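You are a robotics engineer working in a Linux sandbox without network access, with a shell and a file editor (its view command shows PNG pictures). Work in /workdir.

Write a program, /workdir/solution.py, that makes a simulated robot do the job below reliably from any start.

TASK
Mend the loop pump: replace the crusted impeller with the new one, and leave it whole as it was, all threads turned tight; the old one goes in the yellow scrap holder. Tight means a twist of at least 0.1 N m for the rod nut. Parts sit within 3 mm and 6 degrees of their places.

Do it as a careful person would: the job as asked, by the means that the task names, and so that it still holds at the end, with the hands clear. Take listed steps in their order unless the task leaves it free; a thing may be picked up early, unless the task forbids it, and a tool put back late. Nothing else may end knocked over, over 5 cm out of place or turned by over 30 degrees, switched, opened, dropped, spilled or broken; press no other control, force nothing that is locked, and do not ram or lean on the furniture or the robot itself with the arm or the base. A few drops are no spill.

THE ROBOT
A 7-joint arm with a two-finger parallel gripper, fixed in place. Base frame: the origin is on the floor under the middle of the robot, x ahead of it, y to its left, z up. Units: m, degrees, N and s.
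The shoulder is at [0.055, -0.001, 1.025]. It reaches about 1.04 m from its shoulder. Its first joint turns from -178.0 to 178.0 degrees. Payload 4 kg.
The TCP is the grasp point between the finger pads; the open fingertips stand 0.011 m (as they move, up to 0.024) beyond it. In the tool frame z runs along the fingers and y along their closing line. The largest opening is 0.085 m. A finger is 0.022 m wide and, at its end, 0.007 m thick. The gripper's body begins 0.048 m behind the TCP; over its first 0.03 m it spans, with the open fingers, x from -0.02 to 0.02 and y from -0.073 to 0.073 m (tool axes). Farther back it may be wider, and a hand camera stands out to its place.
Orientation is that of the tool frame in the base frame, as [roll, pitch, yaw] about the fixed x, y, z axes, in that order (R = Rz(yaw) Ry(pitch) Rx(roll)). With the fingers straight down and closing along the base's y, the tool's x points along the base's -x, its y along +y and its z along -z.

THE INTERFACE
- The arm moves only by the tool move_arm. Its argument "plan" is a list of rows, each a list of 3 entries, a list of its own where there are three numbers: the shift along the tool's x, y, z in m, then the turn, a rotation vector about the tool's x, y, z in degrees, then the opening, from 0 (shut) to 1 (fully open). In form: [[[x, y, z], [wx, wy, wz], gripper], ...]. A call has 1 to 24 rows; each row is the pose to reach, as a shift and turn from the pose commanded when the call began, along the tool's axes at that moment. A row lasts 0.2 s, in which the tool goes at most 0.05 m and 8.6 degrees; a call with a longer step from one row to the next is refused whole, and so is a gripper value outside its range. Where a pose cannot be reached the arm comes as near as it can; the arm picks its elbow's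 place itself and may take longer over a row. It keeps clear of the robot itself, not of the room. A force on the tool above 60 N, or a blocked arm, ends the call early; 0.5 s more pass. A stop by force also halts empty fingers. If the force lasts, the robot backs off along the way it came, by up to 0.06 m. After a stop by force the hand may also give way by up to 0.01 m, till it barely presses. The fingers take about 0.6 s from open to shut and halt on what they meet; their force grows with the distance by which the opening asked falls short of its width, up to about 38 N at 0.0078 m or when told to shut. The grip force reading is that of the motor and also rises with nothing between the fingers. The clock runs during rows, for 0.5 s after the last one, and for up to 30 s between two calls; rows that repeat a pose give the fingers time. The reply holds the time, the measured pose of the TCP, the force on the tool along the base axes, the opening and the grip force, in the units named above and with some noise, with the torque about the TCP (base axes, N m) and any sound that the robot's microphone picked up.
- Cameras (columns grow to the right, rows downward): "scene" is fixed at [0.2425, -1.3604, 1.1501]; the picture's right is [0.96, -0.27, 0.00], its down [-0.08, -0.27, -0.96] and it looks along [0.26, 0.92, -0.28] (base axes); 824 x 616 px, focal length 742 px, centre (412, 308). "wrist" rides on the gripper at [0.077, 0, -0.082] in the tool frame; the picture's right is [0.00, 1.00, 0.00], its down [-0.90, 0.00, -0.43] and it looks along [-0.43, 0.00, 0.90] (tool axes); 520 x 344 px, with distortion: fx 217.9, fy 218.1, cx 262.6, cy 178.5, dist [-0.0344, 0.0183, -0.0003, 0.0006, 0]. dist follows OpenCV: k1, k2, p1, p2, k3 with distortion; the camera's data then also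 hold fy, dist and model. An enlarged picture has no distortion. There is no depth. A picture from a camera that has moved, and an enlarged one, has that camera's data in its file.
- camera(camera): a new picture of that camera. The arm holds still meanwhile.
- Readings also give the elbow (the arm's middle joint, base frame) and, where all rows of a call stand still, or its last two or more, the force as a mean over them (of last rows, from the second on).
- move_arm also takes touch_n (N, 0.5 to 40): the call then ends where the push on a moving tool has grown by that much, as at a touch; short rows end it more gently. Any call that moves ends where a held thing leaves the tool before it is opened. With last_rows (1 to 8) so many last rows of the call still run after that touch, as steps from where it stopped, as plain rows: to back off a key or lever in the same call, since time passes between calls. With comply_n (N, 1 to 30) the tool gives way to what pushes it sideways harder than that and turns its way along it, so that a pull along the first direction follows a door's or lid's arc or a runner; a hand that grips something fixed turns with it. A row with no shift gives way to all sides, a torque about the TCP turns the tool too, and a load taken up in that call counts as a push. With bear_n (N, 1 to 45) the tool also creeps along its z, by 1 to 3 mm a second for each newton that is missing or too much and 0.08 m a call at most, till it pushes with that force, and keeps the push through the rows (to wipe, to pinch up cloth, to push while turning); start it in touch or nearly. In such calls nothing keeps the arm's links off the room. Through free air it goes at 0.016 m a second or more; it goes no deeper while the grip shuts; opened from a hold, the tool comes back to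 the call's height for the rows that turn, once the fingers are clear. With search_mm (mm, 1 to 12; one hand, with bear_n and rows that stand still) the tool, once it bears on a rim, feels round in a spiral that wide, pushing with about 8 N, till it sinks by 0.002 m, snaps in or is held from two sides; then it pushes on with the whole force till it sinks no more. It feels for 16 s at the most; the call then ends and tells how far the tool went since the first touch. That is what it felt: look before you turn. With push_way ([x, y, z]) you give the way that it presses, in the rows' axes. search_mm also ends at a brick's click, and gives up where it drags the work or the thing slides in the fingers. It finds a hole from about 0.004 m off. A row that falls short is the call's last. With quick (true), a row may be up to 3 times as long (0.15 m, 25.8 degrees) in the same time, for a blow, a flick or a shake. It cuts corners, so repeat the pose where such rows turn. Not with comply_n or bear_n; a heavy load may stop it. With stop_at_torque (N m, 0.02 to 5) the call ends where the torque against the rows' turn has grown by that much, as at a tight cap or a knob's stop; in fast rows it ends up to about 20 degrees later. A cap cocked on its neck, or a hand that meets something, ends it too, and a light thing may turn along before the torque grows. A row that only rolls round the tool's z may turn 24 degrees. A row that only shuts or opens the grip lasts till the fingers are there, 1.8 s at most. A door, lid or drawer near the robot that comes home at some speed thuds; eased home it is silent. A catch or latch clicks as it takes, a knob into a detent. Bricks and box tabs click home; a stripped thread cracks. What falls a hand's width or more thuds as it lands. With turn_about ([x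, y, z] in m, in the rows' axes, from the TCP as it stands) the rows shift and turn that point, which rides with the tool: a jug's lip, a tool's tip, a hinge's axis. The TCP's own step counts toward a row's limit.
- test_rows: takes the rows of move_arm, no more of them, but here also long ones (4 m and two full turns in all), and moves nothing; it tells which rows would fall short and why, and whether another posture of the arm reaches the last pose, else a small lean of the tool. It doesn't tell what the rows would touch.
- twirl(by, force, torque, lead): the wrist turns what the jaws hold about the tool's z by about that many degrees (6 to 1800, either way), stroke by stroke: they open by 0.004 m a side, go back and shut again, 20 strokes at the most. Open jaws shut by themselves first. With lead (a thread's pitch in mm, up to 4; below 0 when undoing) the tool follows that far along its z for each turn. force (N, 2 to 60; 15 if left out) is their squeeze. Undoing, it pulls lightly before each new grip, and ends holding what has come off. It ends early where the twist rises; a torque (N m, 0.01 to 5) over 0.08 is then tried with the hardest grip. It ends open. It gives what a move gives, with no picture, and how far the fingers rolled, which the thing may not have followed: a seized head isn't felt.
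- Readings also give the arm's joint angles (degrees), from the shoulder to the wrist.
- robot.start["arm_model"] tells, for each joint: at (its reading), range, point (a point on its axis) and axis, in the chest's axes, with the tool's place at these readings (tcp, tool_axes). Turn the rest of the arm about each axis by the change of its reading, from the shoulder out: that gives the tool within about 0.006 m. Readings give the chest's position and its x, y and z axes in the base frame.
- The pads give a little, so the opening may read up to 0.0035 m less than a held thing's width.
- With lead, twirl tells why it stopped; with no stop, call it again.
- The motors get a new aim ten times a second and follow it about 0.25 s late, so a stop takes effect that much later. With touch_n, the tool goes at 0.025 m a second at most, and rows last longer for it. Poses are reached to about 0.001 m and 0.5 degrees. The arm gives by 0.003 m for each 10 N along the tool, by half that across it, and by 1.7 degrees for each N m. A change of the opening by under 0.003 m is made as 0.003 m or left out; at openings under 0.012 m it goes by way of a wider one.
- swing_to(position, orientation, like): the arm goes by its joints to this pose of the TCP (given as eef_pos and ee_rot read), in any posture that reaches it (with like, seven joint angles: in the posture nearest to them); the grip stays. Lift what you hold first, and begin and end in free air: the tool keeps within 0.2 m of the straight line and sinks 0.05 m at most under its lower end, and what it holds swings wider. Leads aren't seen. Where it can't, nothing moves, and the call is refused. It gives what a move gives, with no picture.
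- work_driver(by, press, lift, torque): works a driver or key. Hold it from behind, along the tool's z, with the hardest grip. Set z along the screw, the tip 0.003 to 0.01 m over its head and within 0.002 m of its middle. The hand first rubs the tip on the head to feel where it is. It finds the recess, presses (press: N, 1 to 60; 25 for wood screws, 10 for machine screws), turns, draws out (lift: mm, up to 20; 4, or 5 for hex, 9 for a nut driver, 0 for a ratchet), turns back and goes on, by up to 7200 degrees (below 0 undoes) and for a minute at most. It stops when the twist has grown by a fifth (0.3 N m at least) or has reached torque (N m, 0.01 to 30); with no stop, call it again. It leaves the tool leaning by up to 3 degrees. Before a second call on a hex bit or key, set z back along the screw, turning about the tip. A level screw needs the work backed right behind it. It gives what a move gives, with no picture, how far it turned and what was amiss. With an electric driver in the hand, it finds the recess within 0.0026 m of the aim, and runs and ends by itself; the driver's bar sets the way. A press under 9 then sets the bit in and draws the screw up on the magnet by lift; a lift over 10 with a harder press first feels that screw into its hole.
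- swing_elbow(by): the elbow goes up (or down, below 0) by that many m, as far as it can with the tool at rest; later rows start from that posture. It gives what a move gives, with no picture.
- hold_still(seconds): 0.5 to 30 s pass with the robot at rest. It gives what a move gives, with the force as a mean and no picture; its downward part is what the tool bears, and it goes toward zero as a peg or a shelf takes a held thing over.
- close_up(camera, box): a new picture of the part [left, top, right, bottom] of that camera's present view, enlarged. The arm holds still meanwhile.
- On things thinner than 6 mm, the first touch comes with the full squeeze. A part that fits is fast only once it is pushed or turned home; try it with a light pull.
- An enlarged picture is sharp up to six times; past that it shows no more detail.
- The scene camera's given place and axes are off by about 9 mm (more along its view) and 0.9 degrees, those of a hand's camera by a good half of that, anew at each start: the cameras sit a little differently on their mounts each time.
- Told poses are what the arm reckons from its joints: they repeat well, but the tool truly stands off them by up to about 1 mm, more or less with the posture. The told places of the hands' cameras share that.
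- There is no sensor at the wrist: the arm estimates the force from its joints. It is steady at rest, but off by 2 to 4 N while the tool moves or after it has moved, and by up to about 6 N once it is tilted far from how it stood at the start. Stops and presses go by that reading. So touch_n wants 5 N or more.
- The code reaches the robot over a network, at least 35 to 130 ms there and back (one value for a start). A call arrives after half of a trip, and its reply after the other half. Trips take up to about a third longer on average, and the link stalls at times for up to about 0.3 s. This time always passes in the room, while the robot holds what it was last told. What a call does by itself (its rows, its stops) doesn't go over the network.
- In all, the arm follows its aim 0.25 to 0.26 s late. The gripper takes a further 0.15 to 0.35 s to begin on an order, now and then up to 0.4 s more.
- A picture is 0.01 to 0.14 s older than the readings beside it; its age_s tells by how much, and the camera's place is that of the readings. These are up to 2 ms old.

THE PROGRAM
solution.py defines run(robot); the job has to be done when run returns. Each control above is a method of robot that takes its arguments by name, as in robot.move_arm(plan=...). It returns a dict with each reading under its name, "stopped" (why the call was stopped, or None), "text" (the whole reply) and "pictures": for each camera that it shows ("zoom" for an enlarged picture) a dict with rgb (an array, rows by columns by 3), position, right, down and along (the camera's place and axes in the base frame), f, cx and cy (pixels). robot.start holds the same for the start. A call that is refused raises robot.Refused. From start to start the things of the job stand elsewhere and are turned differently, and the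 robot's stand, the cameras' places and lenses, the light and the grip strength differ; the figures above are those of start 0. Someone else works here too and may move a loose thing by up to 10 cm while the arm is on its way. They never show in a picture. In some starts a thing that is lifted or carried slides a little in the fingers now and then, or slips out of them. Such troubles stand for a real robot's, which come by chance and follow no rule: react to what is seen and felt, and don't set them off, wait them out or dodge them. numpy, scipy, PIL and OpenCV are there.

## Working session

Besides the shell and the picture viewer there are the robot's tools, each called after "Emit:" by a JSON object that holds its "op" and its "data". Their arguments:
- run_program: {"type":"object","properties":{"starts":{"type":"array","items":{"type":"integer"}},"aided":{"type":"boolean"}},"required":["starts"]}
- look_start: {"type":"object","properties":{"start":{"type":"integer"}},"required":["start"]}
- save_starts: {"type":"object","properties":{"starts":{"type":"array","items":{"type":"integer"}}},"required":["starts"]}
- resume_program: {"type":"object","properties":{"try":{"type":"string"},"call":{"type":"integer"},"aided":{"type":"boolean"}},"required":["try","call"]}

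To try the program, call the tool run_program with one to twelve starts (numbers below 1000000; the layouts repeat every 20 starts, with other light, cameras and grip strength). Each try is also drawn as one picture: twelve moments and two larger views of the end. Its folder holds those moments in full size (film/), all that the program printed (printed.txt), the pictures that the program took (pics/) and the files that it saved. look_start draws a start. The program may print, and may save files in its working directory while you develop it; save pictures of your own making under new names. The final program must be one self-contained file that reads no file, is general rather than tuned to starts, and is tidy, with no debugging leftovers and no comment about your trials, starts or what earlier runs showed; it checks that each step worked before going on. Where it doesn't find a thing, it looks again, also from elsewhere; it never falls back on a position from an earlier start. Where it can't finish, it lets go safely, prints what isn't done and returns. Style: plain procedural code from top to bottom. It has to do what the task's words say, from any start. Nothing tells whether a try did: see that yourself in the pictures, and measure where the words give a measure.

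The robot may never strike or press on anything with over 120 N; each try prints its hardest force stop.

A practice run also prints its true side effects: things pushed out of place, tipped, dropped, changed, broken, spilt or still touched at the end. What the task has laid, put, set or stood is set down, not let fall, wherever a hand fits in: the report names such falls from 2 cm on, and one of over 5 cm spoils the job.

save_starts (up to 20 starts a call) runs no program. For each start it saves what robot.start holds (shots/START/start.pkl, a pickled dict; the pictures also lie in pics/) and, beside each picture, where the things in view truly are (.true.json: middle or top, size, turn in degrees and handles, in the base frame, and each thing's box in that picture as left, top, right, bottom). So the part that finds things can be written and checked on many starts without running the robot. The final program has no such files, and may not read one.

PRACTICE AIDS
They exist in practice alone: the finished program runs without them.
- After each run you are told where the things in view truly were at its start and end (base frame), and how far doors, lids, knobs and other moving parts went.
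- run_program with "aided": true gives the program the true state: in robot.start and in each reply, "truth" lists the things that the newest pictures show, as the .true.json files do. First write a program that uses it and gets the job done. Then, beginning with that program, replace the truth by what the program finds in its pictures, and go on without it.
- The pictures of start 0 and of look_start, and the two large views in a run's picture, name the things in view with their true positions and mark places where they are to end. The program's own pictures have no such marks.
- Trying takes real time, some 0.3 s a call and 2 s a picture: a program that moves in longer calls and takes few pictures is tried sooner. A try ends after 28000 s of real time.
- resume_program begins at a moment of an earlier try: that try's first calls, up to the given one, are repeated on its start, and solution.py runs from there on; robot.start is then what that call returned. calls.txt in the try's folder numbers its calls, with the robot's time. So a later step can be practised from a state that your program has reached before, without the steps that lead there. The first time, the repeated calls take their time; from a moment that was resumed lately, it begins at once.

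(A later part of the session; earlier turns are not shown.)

```bash
cd /workdir; cat src/e.py; cat dev/mk.sh dev/rec.py dev/l.sh dev/lg.sh dev/ed.py
```

```text
# ---------------------------------------------------------------------------------------------- looking before each step

def look_at_pump(post, level, gap=None):
    """Measure the pump from the pose post(), which depends on where the pump stands; follow it if it has been moved."""
    for _ in range(4):
        travel(post(), gap)
        shot = snap(np.concatenate([around(carried(pump.pose, z * UP), 0.05) for z in (0.05, ROD_TIP)]))
        if arm.held:
            blank_part(shot, arm.held.form, shot.tool @ arm.held.grip)
        pose, score = fit_standing(shot, pump_shape(), turned(pump.pose, (-6, -3, 0, 3, 6)), 0.014, True, level)
        log('  pump', show(pose), round(score, 2))
        if score > 0.5:
            moved, pump.pose = apart(origin(pose), origin(pump.pose)), pose
            if moved < 0.008:
                return
        else:
            seek_pump()
    raise Stuck('the pump was not found again')


def seek_pump():
    middle = carried(pump.pose, 0.1 * UP)
    travel(viewing(middle, azimuth(middle), 0.36, (0, 15)))
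    shot = snap(around(middle, 0.17))
    pose, score = fit_standing(shot, pump_shape(), turned(pump.pose, range(-45, 46, 5)), 0.12, True)
    log('  seek pump', show(pose), round(score, 2))
    if score > 0.45:
        pump.pose = pose


def look_at_part(part):
    """Measure a part on the bench from over it, following it if it has been moved. Gives the yaw and lean to grip it with."""
    for _ in range(5):
        way = choose_grip(part)
        post = raised(gripping(part, origin(part.pose), *way), 0.02) @ frame((0, 0, -0.035))
        if apart(origin(post), origin(arm.aim)) < 0.025 and abs(wrap(way[0] - yaw_and_lean(arm.aim)[0])) < 10:
            go(post, gap=part.opening + 0.012)
        else:
            travel(post, part.opening + 0.012)
        shot = snap(carried(part.pose, part.form.points), 0.02)
        pose, score = fit_standing(shot, part.form, turned(part.pose, (-8, -4, 0, 4, 8) if part.keyed else (0,)), 0.02, part.keyed)
        log('  part', part.name, way, show(pose), round(score, 2))
        if score > 0.55:
            moved, part.pose = apart(origin(pose), origin(part.pose)), pose
            if moved < 0.012:
                return way
        else:
            seek_part(part)
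    raise Stuck(f'the {part.name} was not found')


def seek_part(part):
    middle = origin(part.pose)
    travel(viewing(middle, azimuth(middle), 0.33, (0, 25)), FULL_GAP)
    shot = snap(around(middle, 0.15))
    for other in pump.parts:
        if other is not part and not other.on_pump and other.pose is not None:
            blank_part(shot, other.form, other.pose)
    blank_part(shot, pump_shape(), pump.pose)
    pose, score = fit_standing(shot, part.form, turned(part.pose, range(-60, 60, 5) if part.keyed else (0,)), 0.13, part.keyed)
    log('  seek part', show(pose), round(score, 2))
    if score > 0.4:
        part.pose = pose


def look_in_hand():
    """Measure how the held part sits in the fingers; it may have slid or swung between the pads."""
    part = arm.held
    shot = snap(carried(arm.tool @ part.grip, part.form.points), 0.01)
    firm, loose = np.array([3, 3, 0, 0, 0, 3 * part.keyed]), np.array([3, 3, 2, 2, 2, 3 * part.keyed])
    pose = refine(shot, part.form, search(shot, part.form, turned(shot.tool @ part.grip, (-3, 0, 3) if part.keyed else (0,)), 0.004), firm)
    other = refine(shot, part.form, pose, loose)
    score = likeness(shot, part.form, pose)
    if score < 0.7:
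        pinch = frame((0, 0, finger_tip(part.width) - 0.006))
        slid = [shot.tool @ pinch @ frame((0, 0, dz * MM), (0, swing, 0)) @ inverse(pinch) @ part.grip
                for dz in range(-4, 15, 3) for swing in range(-24, 25, 6)]
        other = max(other, refine(shot, part.form, search(shot, part.form, slid, 0.008), loose),
                    key=lambda laying: likeness(shot, part.form, laying))
    log('  in hand', part.name, 'was', (origin(part.grip)*1e3).round(2), 'firm', (origin(inverse(shot.tool) @ pose)*1e3).round(2), round(score, 2), 'loose', (origin(inverse(shot.tool) @ other)*1e3).round(2), (shot.tool[:3, :3].T @ (other[:3, 2] - pose[:3, 2])*57.3).round(1)[:2], round(likeness(shot, part.form, other), 2))
    if likeness(shot, part.form, other) > score + 0.05:
        pose = other
        log('  SLID')
    part.grip = inverse(shot.tool) @ pose


# ---------------------------------------------------------------------------------------------- taking and setting down

def reach_down(tool):
    """Lower the open fingers round a part; they must meet nothing on the way."""
    if feel(tool) and np.linalg.norm(origin(arm.tool) - origin(tool)) > 0.002:
        log('  met something', (arm.tool[2, 3] - tool[2, 3])*1e3)
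        raise Lost


def grasp(part, pose):
    """Shut the jaws on a part that stands in this pose."""
    jaws(0.0)
    if not -0.004 < arm.gap - part.width < 0.003:
        raise Lost
    part.grip = inverse(arm.tool) @ pose
    part.grip[1, 3] = 0
    arm.held = part


def let_go():
    opening, arm.held = arm.held.opening, None
    jaws(opening)


def between_rods():
    """The tool's yaw that puts the camera between two rods and winds the wrist least."""
    return min((yaw_of(pump.pose) + 60 + 120 * k for k in range(3)), key=lambda yaw: abs(wrist_angle(yaw, origin(pump.pose))))


def over_pump(part, yaw):
    """The pose over a seated part in which the fingers clear the pump."""
    tool = gripping(part, origin(seat_of(part)), yaw)
    return raised(tool, bench.z + 0.225 - tool[2, 3])


def take_off_pump(part):
    look_at_pump(lambda: over_pump(part, between_rods()), part.seat[2] + part.height, FULL_GAP)
    tool = gripping(part, origin(seat_of(part)), between_rods())
    go(raised(tool, bench.z + 0.2 - tool[2, 3]), gap=part.opening)
    reach_down(tool)
    grasp(part, seat_of(part))
    part.on_pump = False
    if feel(raised(arm.aim, part.entry + 0.003), 10):
        log('  lift met something')
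    go(raised(arm.aim, bench.z + ROD_TIP + 0.012 - (arm.aim @ part.grip)[2, 3]), 0.015)
    look_in_hand()


def take_off_bench(part):
    """Take a part upright and well centred; one that can only be had with a leaning hand is brought nearer first."""
    for _ in range(4):
        yaw, lean = look_at_part(part)
        tool = gripping(part, origin(part.pose), yaw, lean)
        go(raised(tool, part.height + 0.026 - part.grip_z + 0.008 * (lean > 0)), gap=part.opening)
        reach_down(tool)
        grasp(part, part.pose)
        go(raised(arm.aim, 0.015), 0.01)
        look_in_hand()
        if sits_square(part):
            return
        park()
        if part.staging:
            return
    raise Stuck(f'the {part.name} cannot be gripped upright')


def sits_square(part):
    """Whether the held part sits in the fingers as it should for fitting."""
    return tilt_of(frame(turn=(180, 0, 0)) @ part.grip) < 3 and abs(part.grip[0, 3] - part.ahead) < 0.0015 \
        and abs(part.grip[2, 3] - part.grip_z) < 0.003


def set_down(pose):
    """Lower the held part until it stands in this pose, and let go."""
    part = arm.held
    travel(raised(pose, 0.025) @ inverse(part.grip))
    look_in_hand()
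    go(raised(pose, 0.006) @ inverse(part.grip), 0.012)
    touched = feel(raised(pose, -0.008) @ inverse(part.grip), 5, 0.002)
    log('  down', touched, ((arm.tool @ part.grip)[2, 3] - pose[2, 3])*1e3)
    part.pose, part.grip_yaw = pose, yaw_and_lean(arm.aim)[0]
    let_go()
    go(raised(arm.aim, part.height + 0.04 - part.grip_z), 0.015)


def park():
    set_down(choose_spot(arm.held))


def scrap():
    """Set the held part down in the middle of the scrap holder."""
    part, standing = arm.held, obstacles(arm.held)
    poses = [pose for pose in turned(upright(bench.holder), range(0, 360, 15))
             if abs(wrist_angle(yaw_and_lean(pose @ inverse(part.grip))[0], bench.holder)) < 150]
    set_down(max(poses, key=lambda pose: clearance(raised(pose, 0.06) @ inverse(part.grip), part, standing)))


# ---------------------------------------------------------------------------------------------- fitting parts

def insert(part, yaw, rest=0.0):
    """Slide the held part on until it stands rest over its seat. yaw() is the tool's yaw, where the part leaves that free."""
    def holding(height, aside=(0, 0, 0)):
        pose = frame(aside) @ raised(seat_of(part), height)
        if not part.keyed:
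            pose = pose @ frame(turn=(yaw() - yaw_and_lean(pose @ inverse(part.grip))[0]) * UP)
        return pose @ inverse(part.grip)
    over_rods = ROD_TIP - part.seat[2]
    for attempt in range(5):
        look_at_pump(lambda: holding(over_rods + 0.028), min(part.seat[2] + part.entry, ROD_TIP))
        look_in_hand()
        aside = 0.001 * heading(120 * attempt) * (attempt > 1)
        go(holding(over_rods + 0.006, aside), 0.01)
        if over_rods > 0.03:
            if feel(holding(part.entry + 0.004, aside)):
                log('  met something', show(arm.tool @ part.grip))
        error = inverse(seat_of(part)) @ arm.tool @ part.grip
        log('    off', (origin(error)*1e3).round(2), round(yaw_of(error), 1))
        touched = feel(holding(rest - 0.006, aside), 5, 0.002)
        height = (arm.tool @ part.grip)[2, 3] - seat_of(part)[2, 3]
        log('  inserted', part.name, touched, round(height*1e3, 2), arm.force, (origin(inverse(seat_of(part)) @ arm.tool @ part.grip)*1e3).round(2)[:2])
        if height < rest + 0.001:
            return
        go(raised(arm.aim, max(part.entry + 0.004 - height, 0.002)), 0.003, free=False)
    raise Stuck(f'the {part.name} does not go onto its seat')


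def install(part):
    take_off_bench(part)
    insert(part, between_rods)
    part.on_pump = True
    let_go()
    go(raised(arm.aim, bench.z + 0.21 - arm.aim[2, 3]), 0.015)


# ---------------------------------------------------------------------------------------------- the nuts

STROKE = 320
THREAD = 0.005
LEAD = PITCH * STROKE / 360


def come_round_nut(nut, wound, rise):
    """Bring the open jaws round a nut that stands rise over its seat."""
    def yaw():
        return azimuth(origin(seat_of(nut))) + wound
    look_at_pump(lambda: over_pump(nut, yaw()), ROD_TIP, 0.06)
    nut.pose = raised(seat_of(nut), rise)
    tool = gripping(nut, origin(nut.pose), yaw())
    go(raised(tool, 0.018), gap=nut.opening)
    reach_down(tool)


def grip_nut(nut, wound, rise):
    """With the open jaws round a nut: wind the wrist, centre on the nut, which shifts with the pump, and shut."""
    if abs(wound - winding()) > 5:
        roll(wound - winding())
    guess = upright((*nut.pose[:2, 3], seat_of(nut)[2, 3] + rise))
    shot = snap(carried(guess, NUT.points))
    pose, score = fit_standing(shot, NUT, [guess], 0.005)
    loose = refine(shot, NUT, pose, np.array([3, 3, 2, 0, 0, 0]))
    log('  nut', show(pose)[0], round(score, 2), 'rise', round(rise*1e3, 2), 'seen', round((loose[2, 3] - seat_of(nut)[2, 3])*1e3, 2), 'moved', ((origin(pose) - origin(guess))*1e3).round(2)[:2])
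    if score < 0.5:
        raise Lost
    nut.pose = pose
    go(gripping(nut, origin(pose), yaw_of(arm.aim)))
    grasp(nut, pose)


def comes_away():
    """Pull lightly on the held nut and tell whether it follows; if not, ease off again."""
    before = arm.tool[2, 3]
    nudge(0.0025)
    log('  pull', round((arm.tool[2, 3] - before)*1e3, 2))
    if arm.tool[2, 3] - before > 0.0013:
        return True
    nudge(-0.0025)
    return False


def undo(nut):
    """Unscrew a nut and lift it off its rod."""
    come_round_nut(nut, -STROKE / 2, min(nut.strokes * LEAD, THREAD))
    while nut.strokes < 14:
        grip_nut(nut, -STROKE / 2, min(nut.strokes * LEAD, THREAD))
        roll(STROKE, free=False)
        nut.strokes += 1
        if nut.strokes * LEAD > 0.8 * THREAD and comes_away():
            nut.on_pump = False
            nut.grip = inverse(arm.tool) @ upright(origin(arm.tool) - nut.grip_z * UP)
            go(raised(arm.aim, 0.015), 0.005)
            return
        let_go()
    raise Stuck('a rod nut does not come off')


def start_thread(nut):
    """Set a nut on its rod and turn it until a light pull shows that it has caught."""
    take_off_bench(nut)
    for _ in range(4):
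        insert(nut, lambda: azimuth(origin(seat_of(nut))) + STROKE / 2, THREAD)
        nut.pose, nut.on_pump = seat_of(nut), True
        nudge(-0.0008)
        roll(-STROKE, free=False)
        let_go()
        grip_nut(nut, STROKE / 2, THREAD - 1.5 * LEAD)
        nudge(-0.0008)
        roll(-STROKE, free=False)
        if not comes_away():
            let_go()
            return
        nut.on_pump = False
        go(raised(arm.aim, 0.015), 0.005)
    raise Stuck('a rod nut does not catch its thread')


def run_down(nut):
    """Screw a nut that has caught down its rod, as far as it was unscrewed."""
    for stroke in range(2, round(THREAD / LEAD)):
        grip_nut(nut, STROKE / 2, max(THREAD - (stroke + 0.5) * LEAD, 0))
        free = roll(-STROKE, free=False, stop_at_torque=0.4)
        log('  stroke', stroke, free, arm.twist)
        let_go()


def tighten(nut):
    """With the open jaws round a nut: turn it until the twist has been reached twice running."""
    for _ in range(5):
        grip_nut(nut, 70, 0.0)
        arm.held = None
        reply = arm.robot.twirl(by=270, torque=0.2, lead=PITCH / MM, force=30)
        start_from(reply)
        jaws(nut.opening)
        log('  twirl', reply['stopped'], reply.get('fingers rolled'))
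        if 'torque asked' in str(reply['stopped']) and abs(reply['fingers rolled']) < 30:
            go(raised(arm.aim, 0.02), 0.01)
            return
    raise Stuck('a rod nut does not come tight')


def do_up(nut):
    start_thread(nut)
    run_down(nut)
    tighten(nut)


# ---------------------------------------------------------------------------------------------- the job

def prepare(robot):
    arm.robot, arm.opening, arm.held = robot, FULL_GAP, None
    start_from(robot.start)
    picture = robot.start['pictures']['wrist']
    eye.mount, eye.fix = inverse(arm.tool) @ camera_frame(picture), np.eye(4)
    eye.f, eye.centre, eye.size = picture['f'], np.array([picture['cx'], picture['cy']]), np.array(picture['rgb'].shape[1::-1])
    bench.z = BENCH_HEIGHT
    list_parts()


def shift_pump(goal):
    """Lift the assembled pump a little by its knob and set it down in another pose."""
    top = pump.top
    look_at_pump(lambda: over_pump(top, between_rods()), ROD_TIP, FULL_GAP)
    tool = gripping(top, origin(seat_of(top)), between_rods())
    go(raised(tool, 0.015), gap=top.opening)
    reach_down(tool)
    grasp(top, seat_of(top))
    go(raised(arm.aim, 0.008), 0.002, free=False)
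    go(goal @ inverse(pump.pose) @ arm.aim, 0.004, free=False)
    go(raised(arm.aim, -0.008), 0.002, free=False)
    let_go()
    pump.pose = goal
    go(raised(arm.aim, 0.02), 0.01)


def persist(step, part):
    """Do a step with a part, and again from the start if the part is missed or gets away."""
    for _ in range(6):
        try:
            return step(part)
        except Lost:
            dropped, arm.held = arm.held, None
            log('  LOST', part.name, dropped is not None)
            jaws(part.opening)
            if dropped and not part.on_pump:
                part.pose = upright((*(arm.tool @ part.grip)[:2, 3], bench.z), yaw_of(arm.tool @ part.grip))
            go(raised(arm.aim, max(0.03, (bench.z + 0.21 - arm.aim[2, 3]) * part.on_pump)), 0.015)
    raise Stuck(f'the {part.name} keeps getting away')


def bring_near(part):
    part.staging = True
    take_off_bench(part)
    part.staging = False
    if arm.held:
        park()


def remove(part):
    if not part.on_pump:
        take_off_bench(part)
    elif part.form is NUT:
        undo(part)
    else:
        take_off_pump(part)
    if part is pump.old:
        scrap()
    else:
        park()


def run(robot):
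    prepare(robot)
    for part in pump.parts:
        part.staging = False
    overview, holder_view = survey()
    calibrate()
    map_bench(overview)
    bench.holder = find_holder(holder_view) - 0.016 * UP
    log('  holder', bench.holder.round(4))
    pump.new.pose[2, 3] = bench.z + 0.004
    persist(bring_near, pump.new)
    home = pump.pose
    too_far = max(apart(origin(seat_of(nut)), SHOULDER) for nut in pump.nuts) - 0.672
    if too_far > 0:
        shift_pump(frame(-too_far * heading(azimuth(origin(home)))) @ home)
    for part in (*pump.nuts, pump.top, pump.tube, pump.cover, pump.old):
        log('STEP remove', part.name)
        persist(remove, part)
    for part in (pump.new, pump.cover, pump.tube, pump.top):
        log('STEP install', part.name)
        persist(install, part)
    for nut in pump.nuts[::-1]:
        log('STEP do up')
        persist(do_up, nut)
    if too_far > 0:
        shift_pump(home)
    look_at_pump(lambda: over_pump(pump.top, between_rods()), ROD_TIP, FULL_GAP)
#!/bin/bash
cd /workdir; bash dev/build.sh "src/a.py src/b.py src/c.py src/d.py src/e.py $EXTRA" $1 $2

# ---------------------------------------------------------------- development harness
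import pickle as _pk, os as _os, time as _time, traceback as _tb, builtins as _bi
_LOG = [None]
def log(*a):
    if _LOG[0] is None: _LOG[0] = open('log.txt', 'a')
    _bi.print(*a, file=_LOG[0], flush=True)
def show(p): return (origin(p)*1e3).round(2), round(yaw_of(p), 1), round(tilt_of(p), 1)
np.set_printoptions(suppress=True)
def _pack(r):
    r = dict(r)
    r['pictures'] = {k: dict(p, rgb=cv2.imencode('.png', p['rgb'])[1]) for k, p in r.get('pictures', {}).items()}
    return r
def _unpack(r):
    r = dict(r)
    r['pictures'] = {k: dict(p, rgb=cv2.imdecode(p['rgb'], 1)) for k, p in r['pictures'].items()}
    return r
def load_rec(path):
    out = []
    with open(path, 'rb') as f:
        while True:
            try: out.append(_pk.load(f))
            except EOFError: return out
_STD = ('clock','eef_pos','ee_rot','force','moment','finger_gap','grasp_force','joint angles','elbow','chest position','chest axes',"joints allow a turn about the tool's z of",'mean force','stops so far')
class Break(BaseException): pass
class Rec:
    def __init__(self, robot, replay=None, upto=0):
        self.robot, self.Refused, self.n = robot, robot.Refused, 0
        self.old = load_rec(replay)[:upto+1] if replay else []
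        self.f = open('rec.pkl', 'wb')
        first = self.old[0] if self.old else ('start', {}, _pack(robot.start))
        _pk.dump(first, self.f)
        self.start = _unpack(first[2])
    def __getattr__(self, name):
        def call(**kw):
            if self.n + 1 == len(self.old) and 'after' in globals() and not self.__dict__.get('broke'):
                self.broke = True; raise Break()
            self.n += 1
            if self.n < len(self.old):
                item = self.old[self.n]
                if item[0] != name: raise RuntimeError(f'replay differs at {self.n}: {item[0]} / {name}')
            else:
                try: item = (name, kw, _pack(getattr(self.robot, name)(**kw)))
                except self.Refused as e: item = (name, kw, str(e))
            _pk.dump(item, self.f); self.f.flush()
            if isinstance(item[2], str):
                log(f'#{self.n} {name} REFUSED', item[2]); raise self.Refused(item[2])
            r = _unpack(item[2])
            opts = {k: v for k, v in kw.items() if k not in ('plan', 'like')}
            if name in ('camera', 'close_up'):
                log(f'#{self.n} {name}', opts)
                for t in r.get('truth', []):
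                    if 'tilt' in t and t['name'] not in ('leaflet',):
                        key = (t['name'], tuple(t['centre']), t['yaw'], t['tilt'])
                        if key not in self.__dict__.setdefault('told', set()):
                            self.told.add(key); log('      T', t['name'], t['centre'], 'yaw', t['yaw'], 'tilt', t['tilt'], t['foot_top_z'])
            elif 'eef_pos' in r:
                extra = [l for l in r['text'].split('\n') if l.split(':')[0] not in _STD]
                log(f"#{self.n} {name[:5]} t{r['clock']}", *r['eef_pos'], '|', *r['ee_rot'], 'F', *r['force'], 'Mz', r['moment'][2], 'g', r['finger_gap'], r['grasp_force'], 'j7', r['joint angles'][6], opts or '', extra or '')
            else: log(f'#{self.n} {name}', r['text'])
            return r
        return call
_run = run
def run(robot):
    t = _time.process_time()
    try:
        try: _run(Rec(robot, *REPLAY))
        except Break: log('--- after'); after()
    except Exception:
        log(_tb.format_exc()); raise
    log('cpu', _time.process_time() - t)
#!/bin/bash
# program's own log lines; usage: l.sh run [from to] [width]
awk -v a=${2:-0} -v b=${3:-99999} '/^#/{n=substr($1,2)+0} n>=a&&n<=b{ if ($0 !~ /^#/ && $0 !~ /^      T/) print n $0; else if ($0 ~ /^#.*(stopped|heard|reach|REFUSED)/ && $0 !~ /changed by as much/) print }' /workdir/runs/$1/log.txt | sed -e 's/array(//g; s/np.float64//g; s/  */ /g; s/\([0-9]\.[0-9][0-9][0-9][0-9]\)[0-9]*/\1/g; s/\[ /[/g' | cut -c1-${4:-170}
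#!/bin/bash
# usage: lg.sh run from to
awk -v a=$2 -v b=$3 '/^#/{n=substr($1,2)+0} n>=a&&n<=b' /workdir/runs/$1/log.txt | sed -e "s/the force on the tool changed by as much as was asked; the commanded pose now lies on the/touch;/; s/{'camera': //; s/, 'box.*//; s/move_ //; s/'fingers rolled: /roll /" | cut -c1-${4:-200}
def sub(f, a, b):
    f = '/workdir/src/' + f + '.py'
    s = open(f).read(); assert s.count(a) == 1, (f, a, s.count(a)); open(f, 'w').write(s.replace(a, b))
def func(f, name, new):
    import re
    p = '/workdir/src/' + f + '.py'; s = open(p).read()
    m = re.search(r'^def ' + name + r'\(.*?(?=\n\n\n|\n*\Z)', s, re.S | re.M); assert m, name
    open(p, 'w').write(s[:m.start()] + new.strip('\n') + s[m.end():])
```

```bash
cd /workdir; bash dev/mk.sh; python -c "import solution"; grep -n "REPLAY" solution.py | head
```

```text
1266:        try: _run(Rec(robot, *REPLAY))
1271:REPLAY = ()
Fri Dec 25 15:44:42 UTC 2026
```

Emit:
{"op": "run_program", "data": {"starts": [0,4,5,6], "aided": true}}

```text
start 0: the program crashed; ended at 544 s after 306 calls; force stops 0; side effects: none; picture: runs/013_start0/film.png
truly, at the start (base frame, m): loop pump middle [0.421, -0.5, 0.823], turned -136.0 degrees; new impeller middle [0.432, -0.81, 0.754], turned -100.0 degrees; pump cover middle [0.423, -0.502, 0.811], turned -136.0 degrees; reservoir tube middle [0.423, -0.502, 0.856], turned -136.0 degrees; reservoir top middle [0.43, -0.509, 0.897], turned -136.0 degrees; rod nut middle [0.451, -0.531, 0.907], turned -136.0 degrees; rod nut middle [0.434, -0.464, 0.907], turned -136.0 degrees; rod nut middle [0.384, -0.512, 0.907], turned -136.0 degrees; yellow scrap holder top [0.585, -0.28, 0.744], turned -90.0 degrees
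truly, at the end (base frame, m): loop pump middle [0.421, -0.5, 0.823], turned -137.0 degrees; new impeller middle [0.325, -0.628, 0.75], turned -68.0 degrees; pump cover middle [0.423, -0.502, 0.811], turned -137.0 degrees; reservoir tube middle [0.423, -0.502, 0.856], turned -137.0 degrees; reservoir top middle [0.43, -0.509, 0.897], turned -137.0 degrees; rod nut middle [0.55, -0.446, 0.748], turned -161.0 degrees; rod nut middle [0.28, -0.461, 0.748], turned 163.0 degrees; rod nut middle [0.281, -0.618, 0.749], turned -25.0 degrees; yellow scrap holder top [0.585, -0.28, 0.744], turned -90.0 degrees; blue spares tray middle [0.447, -0.83, 0.746], turned -100.0 degrees; drip towel middle [0.37, -0.227, 0.76], its own corners [[0.311, -0.199, 0.741], [0.344, -0.313, 0.741], [0.413, -0.321, 0.741], [0.466, -0.112, 0.742]], 29% lying open
Traceback (most recent call last):
  File "solution.py", line 1266, in run
    try: _run(Rec(robot, *REPLAY))
         ~~~~^^^^^^^^^^^^^^^^^^^^^
  File "solution.py", line 1190, in run
    persist(remove, part)
    ~~~~~~~^^^^^^^^^^^^^^
  File "solution.py", line 1141, in persist
    return step(part)
  File "solution.py", line 1162, in remove
    take_off_bench(part)
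    ~~~~~~~~~~~~~~^^^^^^
  File "solution.py", line 915, in take_off_bench
    yaw, lean = look_at_part(part)
                ~~~~~~~~~~~~^^^^^^
  File "solution.py", line 826, in look_at_part
    raise Stuck(f'the {part.name} was not found')
<run_path>.Stuck: the rod nut was not found

start 4: the program crashed; ended at 799 s after 485 calls; force stops 0; side effects: pump top is still touched; picture: runs/013_start4/film.png
truly, at the start (base frame, m): loop pump middle [0.496, -0.425, 0.823], turned -66.0 degrees; new impeller middle [0.427, -0.674, 0.754], turned -82.0 degrees; pump cover middle [0.499, -0.424, 0.811], turned -66.0 degrees; reservoir tube middle [0.499, -0.424, 0.856], turned -66.0 degrees; reservoir top middle [0.508, -0.42, 0.897], turned -66.0 degrees; rod nut middle [0.535, -0.408, 0.907], turned -66.0 degrees; rod nut middle [0.466, -0.4, 0.907], turned -66.0 degrees; rod nut middle [0.494, -0.463, 0.907], turned -66.0 degrees; yellow scrap holder top [0.635, -0.13, 0.744], turned -90.0 degrees; drip towel middle [0.42, -0.077, 0.76], its own corners [[0.361, -0.049, 0.741], [0.394, -0.163, 0.741], [0.463, -0.171, 0.741], [0.516, 0.038, 0.742]], 29% lying open
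truly, at the end (base frame, m): loop pump middle [0.496, -0.425, 0.823], turned -66.0 degrees; pump cover middle [0.499, -0.425, 0.811], turned -68.0 degrees; reservoir tube middle [0.499, -0.425, 0.856], turned -67.0 degrees; reservoir top middle [0.507, -0.42, 0.916], turned -65.0 degrees; rod nut middle [0.58, -0.31, 0.748], turned -33.0 degrees; rod nut middle [0.401, -0.325, 0.748], turned -80.0 degrees; rod nut middle [0.37, -0.475, 0.748], turned 81.0 degrees; crusted impeller middle [0.632, -0.134, 0.754], turned -90.0 degrees; yellow scrap holder top [0.635, -0.13, 0.744], turned -90.0 degrees; blue spares tray middle [0.447, -0.69, 0.746], turned -82.0 degrees; leaflet middle [0.868, -0.347, 0.873], turned -87.0 degrees; drip towel middle [0.42, -0.077, 0.76], its own corners [[0.361, -0.049, 0.741], [0.394, -0.163, 0.741], [0.463, -0.171, 0.741], [0.516, 0.038, 0.742]], 29% lying open
Traceback (most recent call last):
  File "solution.py", line 1266, in run
    try: _run(Rec(robot, *REPLAY))
         ~~~~^^^^^^^^^^^^^^^^^^^^^
  File "solution.py", line 1193, in run
    persist(install, part)
    ~~~~~~~^^^^^^^^^^^^^^^
  File "solution.py", line 1141, in persist
    return step(part)
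  File "solution.py", line 992, in install
    insert(part, between_rods)
    ~~~~~~^^^^^^^^^^^^^^^^^^^^
  File "solution.py", line 987, in insert
    raise Stuck(f'the {part.name} does not go onto its seat')
<run_path>.Stuck: the reservoir top does not go onto its seat

start 5: the program crashed; ended at 532 s after 290 calls; force stops 0; side effects: pump top is still touched; picture: runs/013_start5/film.png
truly, at the start (base frame, m): loop pump middle [0.504, -0.505, 0.823], turned -54.0 degrees; new impeller middle [0.53, -0.697, 0.754], turned -105.0 degrees; pump cover middle [0.506, -0.504, 0.811], turned -54.0 degrees; reservoir tube middle [0.506, -0.504, 0.856], turned -54.0 degrees; reservoir top middle [0.514, -0.498, 0.897], turned -54.0 degrees; rod nut middle [0.539, -0.48, 0.907], turned -54.0 degrees; rod nut middle [0.47, -0.487, 0.907], turned -54.0 degrees; rod nut middle [0.51, -0.544, 0.907], turned -54.0 degrees; yellow scrap holder top [0.735, -0.18, 0.744], turned -90.0 degrees; drip towel middle [0.52, -0.127, 0.76], its own corners [[0.461, -0.099, 0.741], [0.494, -0.213, 0.741], [0.563, -0.221, 0.741], [0.616, -0.012, 0.742]], 29% lying open
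truly, at the end (base frame, m): loop pump middle [0.505, -0.484, 0.823], turned -38.0 degrees; new impeller middle [0.594, -0.385, 0.75], turned -105.0 degrees; pump cover middle [0.506, -0.482, 0.811], turned -38.0 degrees; reservoir tube middle [0.506, -0.482, 0.856], turned -38.0 degrees; reservoir top middle [0.512, -0.473, 0.93], turned -38.0 degrees; rod nut middle [0.535, -0.34, 0.748], turned -36.0 degrees; rod nut middle [0.429, -0.37, 0.748], turned -86.0 degrees; rod nut middle [0.4, -0.565, 0.748], turned 59.0 degrees; blue spares tray middle [0.543, -0.719, 0.746], turned -105.0 degrees; leaflet middle [0.818, -0.535, 0.873], turned -102.0 degrees; drip towel middle [0.52, -0.127, 0.76], its own corners [[0.461, -0.099, 0.741], [0.494, -0.213, 0.741], [0.563, -0.221, 0.741], [0.616, -0.012, 0.742]], 29% lying open
Traceback (most recent call last):
  File "solution.py", line 1266, in run
    try: _run(Rec(robot, *REPLAY))
         ~~~~^^^^^^^^^^^^^^^^^^^^^
  File "solution.py", line 1190, in run
    persist(remove, part)
    ~~~~~~~^^^^^^^^^^^^^^
  File "solution.py", line 1141, in persist
    return step(part)
  File "solution.py", line 1170, in remove
    park()
    ~~~~^^
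  File "solution.py", line 950, in park
    set_down(choose_spot(arm.held))
             ~~~~~~~~~~~^^^^^^^^^^
  File "solution.py", line 775, in choose_spot
    raise Stuck(f'there is no room on the mat for the {part.name}')
<run_path>.Stuck: there is no room on the mat for the reservoir top

start 6: the program crashed; ended at 753 s after 467 calls; force stops 0; side effects: pump top is still touched; picture: runs/013_start6/film.png
truly, at the start (base frame, m): loop pump middle [0.381, -0.351, 0.823], turned -17.0 degrees; new impeller middle [0.533, -0.678, 0.754], turned -120.0 degrees; pump cover middle [0.382, -0.348, 0.811], turned -17.0 degrees; reservoir tube middle [0.382, -0.348, 0.856], turned -17.0 degrees; reservoir top middle [0.385, -0.339, 0.897], turned -17.0 degrees; rod nut middle [0.393, -0.31, 0.907], turned -17.0 degrees; rod nut middle [0.343, -0.357, 0.907], turned -17.0 degrees; rod nut middle [0.409, -0.377, 0.907], turned -17.0 degrees; yellow scrap holder top [0.635, -0.13, 0.744], turned -90.0 degrees; drip towel middle [0.42, -0.077, 0.76], its own corners [[0.361, -0.049, 0.741], [0.394, -0.163, 0.741], [0.463, -0.171, 0.741], [0.516, 0.038, 0.742]], 29% lying open
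truly, at the end (base frame, m): loop pump middle [0.381, -0.351, 0.823], turned -17.0 degrees; pump cover middle [0.381, -0.35, 0.811], turned -17.0 degrees; reservoir tube middle [0.381, -0.35, 0.856], turned -16.0 degrees; reservoir top middle [0.384, -0.34, 0.917], turned -17.0 degrees; rod nut middle [0.504, -0.265, 0.748], turned 30.0 degrees; rod nut middle [0.34, -0.475, 0.748], turned 97.0 degrees; rod nut middle [0.49, -0.429, 0.748], turned -54.0 degrees; crusted impeller middle [0.634, -0.134, 0.754], turned -60.0 degrees; yellow scrap holder top [0.635, -0.13, 0.744], turned -90.0 degrees; drip towel middle [0.42, -0.077, 0.76], its own corners [[0.361, -0.049, 0.741], [0.394, -0.163, 0.741], [0.463, -0.171, 0.741], [0.516, 0.038, 0.742]], 29% lying open; blue spares tray middle [0.539, -0.702, 0.746], turned -120.0 degrees
Traceback (most recent call last):
  File "solution.py", line 1266, in run
    try: _run(Rec(robot, *REPLAY))
         ~~~~^^^^^^^^^^^^^^^^^^^^^
  File "solution.py", line 1193, in run
    persist(install, part)
    ~~~~~~~^^^^^^^^^^^^^^^
  File "solution.py", line 1141, in persist
    return step(part)
  File "solution.py", line 992, in install
    insert(part, between_rods)
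    ~~~~~~^^^^^^^^^^^^^^^^^^^^
  File "solution.py", line 987, in insert
    raise Stuck(f'the {part.name} does not go onto its seat')
<run_path>.Stuck: the reservoir top does not go onto its seat
```

```bash
cd /workdir; bash dev/l.sh 013_start4 | grep -v "^[0-9]* view\|  nut \| nut \[" | head -150
```

```text
4 pump? [0.459 -0.597 0.899] [0.06 0.041] 0.15
5 spare? [0.445 -0.684 0.75 ] [0.104 0.106] 0.84
6 spare? [0.526 -0.415 0.75 ] [0.085 0.082] 0.3
10 pump? [0.438 -0.56 0.899] [0.07 0.073] 0.19
11 pump? [0.496 -0.421 0.899] [0.064 0.054] 0.84
35 calibrated ([4.16, -4.14, 1.72]), -0.0, 0.3) [-0.14 0.24 -0.03] ([497.84, -424.18, 739.84]), 23.8, 0.0)
35 [(0.19, -0.01), (-0.01, -0.18), (0.11, 0.02), (-0.07, -0.12), (0.15, 0.12), (-0.03, 0.09), (-0.07, 0.14), (-0.11, 0.01)]
35 bench [0.48 -0.415 0.74 ] [-0. 0.685] 486 202
35 holder [0.631 -0.1341 0.7438]
39 part new impeller (-61.4676, 10) ([425.8 , -674.6 , 743.84]), 0.0, 0.0) 0.87
45 in hand new impeller was [-2.26 0. 36.64] firm [-2.97 0.3 36.51] 0.72 loose [-2.76 0.31 36.2 ] [-0. -0.1] 0.72
50 in hand new impeller was [-2.97 0.3 36.51] firm [-3. 0.3 36.51] 0.74 loose [-2.83 0.31 36.26] [-0.1 -0.1] 0.75
52 down True -0.0949
54STEP remove rod nut
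58 pump ([498.04, -424.34, 739.84]), 24.0, 0.0) 0.75
101 pull 0.0
110 pull 1.9
116 in hand rod nut was [-0.09 -0.05 27. ] firm [0.6 0.05 27. ] 0.74 loose [0.15 0.09 27.75] [-0.7 -0.3] 0.76
118 down True 0.7651
120STEP remove rod nut
125 pump ([498.24, -423.93, 739.84]), 23.9, 0.0) 0.66
168 pull 0.0
177 pull 0.4
186 pull 1.9
192 in hand rod nut was [0.05 0.05 27. ] firm [-0.07 0.11 27. ] 0.81 loose [-0.57 0.04 27.62] [-0.2 0.2] 0.82
194 down True 0.4643
196STEP remove rod nut
201 pump ([497.61, -424.21, 739.84]), 23.7, 0.0) 0.7
244 pull 0.0
253 pull 2.1
260 in hand rod nut was [0. 0.09 27. ] firm [-0.42 0.14 27. ] 0.71 loose [-0.32 0.07 26.92] [-0.2 0.3] 0.71
262 down True -0.5353
264STEP remove reservoir top
268 pump ([497.9 , -424.32, 739.84]), 24.0, 0.0) 0.68
275 in hand reservoir top was [0.08 0. 39.86] firm [-0.08 0.07 39.87] 0.64 loose [-0.08 0.03 39.94] [-0.1 0.2] 0.64
280 in hand reservoir top was [-0.08 0.07 39.87] firm [-0.09 0.07 39.87] 0.68 loose [-0.09 0.03 39.94] [-0.1 0.2] 0.68
282 down True 0.1004
284STEP remove reservoir tube
288 pump ([497.76, -424.46, 739.84]), 24.8, 0.0) 0.67
295 in hand reservoir tube was [2.22 0. 69.46] firm [2.88 -0.16 69.46] 0.6 loose [1.3 0.65 69.9 ] [0.9 -0.7] 0.6
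300 in hand reservoir tube was [2.88 -0.16 69.46] firm [2.46 -0.08 69.46] 0.63 loose [0.92 0.42 70.43] [0.6 -0.3] 0.74
300 SLID
302 down True -0.6602
304STEP remove pump cover
308 pump ([497.98, -424.15, 739.84]), 24.5, 0.0) 0.76
316 in hand pump cover was [3.27 0. 36.56] firm [2.97 0. 36.56] 0.78 loose [3.35 -0. 36.07] [0.2 0.1] 0.77
321 in hand pump cover was [2.97 0. 36.56] firm [3.03 0.03 36.56] 0.75 loose [3.13 0.03 36.04] [0.6 0. ] 0.75
323 down True 0.0066
325STEP remove crusted impeller
329 pump ([497.86, -424.36, 739.84]), 23.9, 0.0) 0.76
337 in hand crusted impeller was [4.01 0. 34.27] firm [3.43 0.11 34.26] 0.66 loose [3.26 0.13 34.99] [-0.9 -0.6] 0.7
342 in hand crusted impeller was [3.43 0.11 34.26] firm [3.48 0.12 34.27] 0.67 loose [3.23 0.1 35.15] [-0.9 0.4] 0.7
344 down True 0.0052
346STEP install new impeller
351 part new impeller (-61.5089, 0) ([415.61, -550.54, 739.84]), 0.2, 0.0) 0.83
354 LOST new impeller False
359 part new impeller (-61.5089, 0) ([399.95, -555.93, 739.84]), 0.2, 0.0) 0.15
363 seek part ([397.68, -604.97, 739.84]), 0.2, 0.0) 0.86
367 part new impeller (-61.5089, 0) ([397.37, -604.9 , 739.84]), 0.2, 0.0) 0.8
373 in hand new impeller was [3.76 0. 34.08] firm [4.07 0.14 34.08] 0.73 loose [3.92 0.17 33.77] [1.3 -0.1] 0.71
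377 pump ([497.76, -424.56, 739.84]), 23.6, 0.0) 0.77
378 in hand new impeller was [4.07 0.14 34.08] firm [3.78 0.16 34.08] 0.68 loose [3.35 -0.09 35.37] [-1.5 0.6] 0.72
381 off [0.13 -0.55 17.19] 1.5
382 inserted new impeller True 12.79 [0.1 -1.4 -0.7] [0.1 0.12]
387 pump ([497.7 , -424.33, 739.84]), 23.6, 0.0) 0.75
388 in hand new impeller was [3.78 0.16 34.08] firm [3.8 0.09 34.08] 0.68 loose [3.56 0.06 35.09] [-1.5 0. ] 0.7
391 off [0.02 0.4 17.39] 1.5
392 inserted new impeller True -0.01 [-0.6 -1.1 -0.4] [0.4 0.02]
394STEP install pump cover
398 part pump cover (-35.5001, 0) ([325.75, -549.95, 739.84]), 24.4, 0.0) 0.78
404 in hand pump cover was [3.68 0. 35.06] firm [3.7 0.03 35.06] 0.76 loose [3.92 0.1 34.45] [0.6 -0.1] 0.78
408 pump ([497.67, -424.43, 739.84]), 23.6, 0.0) 0.75
409 in hand pump cover was [3.7 0.03 35.06] firm [3.55 -0.04 35.06] 0.76 loose [3.94 0.08 34.47] [0.4 -0. ] 0.77
412 off [-0.1 -0.01 9.7 ] -0.2
413 inserted pump cover True -0.29 [-0.5 -2. 0.5] [0.35 -0.35]
415STEP install reservoir tube
419 part reservoir tube (-15.1999, 0) ([461.11, -280.55, 739.84]), 44.6, 0.0) 0.85
425 in hand reservoir tube was [2.46 0. 69.66] firm [2.21 0.06 69.66] 0.72 loose [1.52 0.23 69.98] [0.4 -0.1] 0.75
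429 pump ([498.1 , -425.13, 739.84]), 24.2, 0.0) 0.77
430 in hand reservoir tube was [2.21 0.06 69.66] firm [2.13 0.08 69.66] 0.65 loose [0.43 0.22 70.18] [1.3 -0.1] 0.66
432 off [0.17 -0.28 9.8 ] -0.2
433 inserted reservoir tube True -0.1 [0.2 -1.5 0.4] [0.25 -0.1 ]
435STEP install reservoir top
439 part reservoir top (-76.0, 0) ([340.46, -385.48, 739.84]), -15.9, 0.0) 0.82
445 in hand reservoir top was [-0.03 0. 40.26] firm [-0.32 -0.04 40.26] 0.68 loose [-0.32 -0.06 40.34] [-0.1 0.1] 0.68
449 pump ([498.39, -425.27, 739.84]), 25.2, 0.0) 0.64
450 in hand reservoir top was [-0.32 -0.04 40.26] firm [-0.3 -0.01 40.26] 0.66 loose [-0.17 -0.06 40.21] [-0.3 0.2] 0.66
451 off [-0.02 -0.13 26.8 ] -0.1
452 inserted reservoir top True 13.9 [-2.1 -0.7 -0.5] [0.13 0.84]
457 pump ([498.4 , -425.24, 739.84]), 25.2, 0.0) 0.66
458 in hand reservoir top was [-0.3 -0.01 40.26] firm [-0.54 0.15 40.27] 0.62 loose [0.09 0.24 40.15] [-1.3 -0.6] 0.65
459 off [0.08 -0.16 26.51] -0.1
460 inserted reservoir top True 12.8 [-1.9 -0.1 -1.2] [-0.05 0.63]
465 pump ([498.33, -425.28, 739.84]), 25.1, 0.0) 0.65
466 in hand reservoir top was [-0.54 0.15 40.27] firm [-0.54 0.23 40.27] 0.63 loose [-0.33 0.43 40.05] [-0.2 -1.2] 0.65
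467 off [-0.71 -0.8 26.9 ] -0.1
468 inserted reservoir top True 13.9 [-0.9 -0.2 0.4] [-0.44 -0.54]
473 pump ([498.34, -425.01, 739.84]), 25.5, 0.0) 0.65
474 in hand reservoir top was [-0.54 0.23 40.27] firm [-0.65 0.24 40.27] 0.61 loose [-0.87 0.42 40.1 ] [1.2 -1.2] 0.67
474 SLID
475 off [0.51 0.1 26.85] 0.1
476 inserted reservoir top True 13.95 [-1.7 -0.6 0.6] [0.15 0.27]
481 pump ([498.5 , -425.22, 739.84]), 25.2, 0.0) 0.65
482 in hand reservoir top was [-0.87 0.42 40.1 ] firm [-0.88 0.41 40.1 ] 0.67 loose [-0.86 0.39 40.12] [-0.1 0. ] 0.67
483 off [-0.59 1.04 27.05] -0.1
484 inserted reservoir top True 13.35 [-0.4 -0.5 -1.7] [-0.33 0.98]
485Traceback (most recent call last):
485 File "solution.py", line 1266, in run
485 try: _run(Rec(robot, *REPLAY))
485 ~~~~^^^^^^^^^^^^^^^^^^^^^
485 File "solution.py", line 1193, in run
485 persist(install, part)
485 ~~~~~~~^^^^^^^^^^^^^^^
485 File "solution.py", line 1141, in persist
485 return step(part)
485 File "solution.py", line 992, in install
485 insert(part, between_rods)
485 ~~~~~~^^^^^^^^^^^^^^^^^^^^
485 File "solution.py", line 987, in insert
485 raise Stuck(f'the {part.name} does not go onto its seat')
485<run_path>.Stuck: the reservoir top does not go onto its seat
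485
```

```bash
cd /workdir; bash dev/l.sh 013_start0 190 400 | grep -v "^[0-9]* view\|  nut \| nut \[" | head -60; echo; bash dev/l.sh 013_start6 250 500 | grep -v "^[0-9]* view\|  nut \| nut \[\|in hand" | head -70
```

```text
194 pull 1.5
200 in hand rod nut was [0.05 0.05 27. ] firm [-0.18 0.05 27. ] 0.74 loose [-0.78 0.06 27.87] [-0.2 0.1] 0.74
202 down True 0.9519
204STEP remove rod nut
209 pump ([422.95, -501.85, 740.05]), -46.5, 0.0) 0.7
252 pull 0.0
261 pull 1.8
#264 move_ t493.5 0.3442 -0.5208 0.9578 | -179.8 -0.2 -3.8 F -0.3 -1.4 0.3 Mz -0.21 g 0.0 30.8 j7 45.4 ['heard: thud', 'stopped in row 14: the held thing left the tool; t
264 LOST rod nut True
270 part rod nut (-37.3397, 46) ([351.44, -501.49, 740.05]), -106.0, 0.0) 0.32
274 seek part ([280.53, -618.24, 740.05]), -106.0, 0.0) 0.53
278 part rod nut (-10.3687, 0) ([282.5 , -617.78, 740.05]), -106.0, 0.0) 0.35
282 seek part ([280.5 , -618.74, 740.05]), -106.0, 0.0) 0.55
286 part rod nut (-10.3857, 0) ([282.17, -617.82, 740.05]), -106.0, 0.0) 0.37
290 seek part ([281.05, -617.78, 740.05]), -106.0, 0.0) 0.57
294 part rod nut (-10.3121, 0) ([282.42, -618.32, 740.05]), -106.0, 0.0) 0.35
298 seek part ([280.46, -618.71, 740.05]), -106.0, 0.0) 0.56
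302 part rod nut (-10.3876, 0) ([282.2 , -617.85, 740.05]), -106.0, 0.0) 0.34
306 seek part ([281.01, -617.91, 740.05]), -106.0, 0.0) 0.6
306Traceback (most recent call last):
306 File "solution.py", line 1266, in run
306 try: _run(Rec(robot, *REPLAY))
306 ~~~~^^^^^^^^^^^^^^^^^^^^^
306 File "solution.py", line 1190, in run
306 persist(remove, part)
306 ~~~~~~~^^^^^^^^^^^^^^
306 File "solution.py", line 1141, in persist
306 return step(part)
306 File "solution.py", line 1162, in remove
306 take_off_bench(part)
306 ~~~~~~~~~~~~~~^^^^^^
306 File "solution.py", line 915, in take_off_bench
306 yaw, lean = look_at_part(part)
306 ~~~~~~~~~~~~^^^^^^
306 File "solution.py", line 826, in look_at_part
306 raise Stuck(f'the {part.name} was not found')
306<run_path>.Stuck: the rod nut was not found
306

252 pull 1.6
260 down True -0.5461
262STEP remove reservoir top
266 pump ([382.35, -348.2 , 740.05]), 73.2, 0.0) 0.76
280 down True -0.2017
282STEP remove reservoir tube
286 pump ([382.16, -348.36, 740.05]), 73.1, 0.0) 0.75
298 SLID
300 down True -0.7424
302STEP remove pump cover
306 pump ([382.31, -348.47, 740.05]), 72.9, 0.0) 0.8
321 down True 0.1005
323STEP remove crusted impeller
327 pump ([382.13, -348.5 , 740.05]), 73.4, 0.0) 0.8
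342 down True 0.0006
344STEP install new impeller
349 part new impeller (-55.1804, 0) ([459.93, -535.54, 740.05]), -0.0, 0.0) 0.83
359 pump ([382.31, -348.43, 740.05]), 73.3, 0.0) 0.8
360 SLID
363 off [0.21 0.24 17.75] -124.5
364 inserted new impeller True 11.85 [0.3 0.4 -1.4] [0.13 -0.27]
369 pump ([382.3 , -348.38, 740.05]), 73.3, 0.0) 0.8
373 off [0.5 0.28 18.04] -124.7
374 inserted new impeller True -1.05 [-1.5 -1.1 -1.5] [0.52 -0.33]
376STEP install pump cover
380 part pump cover (-107.0, 0) ([610.55, -250.55, 740.05]), 72.8, 0.0) 0.8
390 pump ([382.14, -348.58, 740.05]), 73.2, 0.0) 0.76
394 off [0.17 -0.06 9.7 ] -0.4
395 inserted pump cover True 0.1 [-0.9 0.1 -1.4] [-0.24 -0.14]
397STEP install reservoir tube
401 part reservoir tube (-106.8007, 0) ([369.83, -550.8 , 740.05]), 73.0, 0.0) 0.83
407 SLID
411 pump ([381.9 , -348.9 , 740.05]), 73.4, 0.0) 0.85
414 off [-0.12 -0.54 10.42] 0.2
415 inserted reservoir tube True -1.48 [-0.1 0.5 -0.9] [-0.31 -0.59]
417STEP install reservoir top
421 part reservoir top (-106.9010, 0) ([565.16, -355.66, 740.05]), 73.6, 0.0) 0.8
431 pump ([381.72, -350.01, 740.05]), 74.0, 0.0) 0.67
433 off [0.38 0.48 26.3 ] -0.1
434 inserted reservoir top True 13.5 [0.6 -0.4 0.5] [0.86 -0.24]
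439 pump ([381.81, -349.96, 740.05]), 74.7, 0.0) 0.65
441 off [0.32 -0.44 27.2 ] -0.3
442 inserted reservoir top True 14.3 [-0.1 0.4 -1.2] [0.49 -0.76]
447 pump ([381.79, -350.12, 740.05]), 70.5, 0.0) 0.65
449 off [-1.15 -0.27 26.6 ] 0.1
450 inserted reservoir top True 15.2 [-1.1 -0.8 -1.5] [-1.72 -0.43]
455 pump ([382.03, -350.26, 740.05]), 73.3, 0.0) 0.67
457 off [-0.17 -0.17 26.2 ] -0.3
458 inserted reservoir top True 13.7 [-0.7 0.2 -3.1] [0.94 -0.49]
463 pump ([381.64, -350.13, 740.05]), 72.4, 0.0) 0.66
465 off [1.01 0.74 26.6 ] 0.1
466 inserted reservoir top True 6.8 [1.4 0.3 -2.9] [1.13 -0.02]
467Traceback (most recent call last):
467 File "solution.py", line 1266, in run
467 try: _run(Rec(robot, *REPLAY))
467 ~~~~^^^^^^^^^^^^^^^^^^^^^
467 File "solution.py", line 1193, in run
467 persist(install, part)
467 ~~~~~~~^^^^^^^^^^^^^^^
467 File "solution.py", line 1141, in persist
467 return step(part)
467 File "solution.py", line 992, in install
467 insert(part, between_rods)
467 ~~~~~~^^^^^^^^^^^^^^^^^^^^
467 File "solution.py", line 987, in insert
467 raise Stuck(f'the {part.name} does not go onto its seat')
467<run_path>.Stuck: the reservoir top does not go onto its seat
467
```

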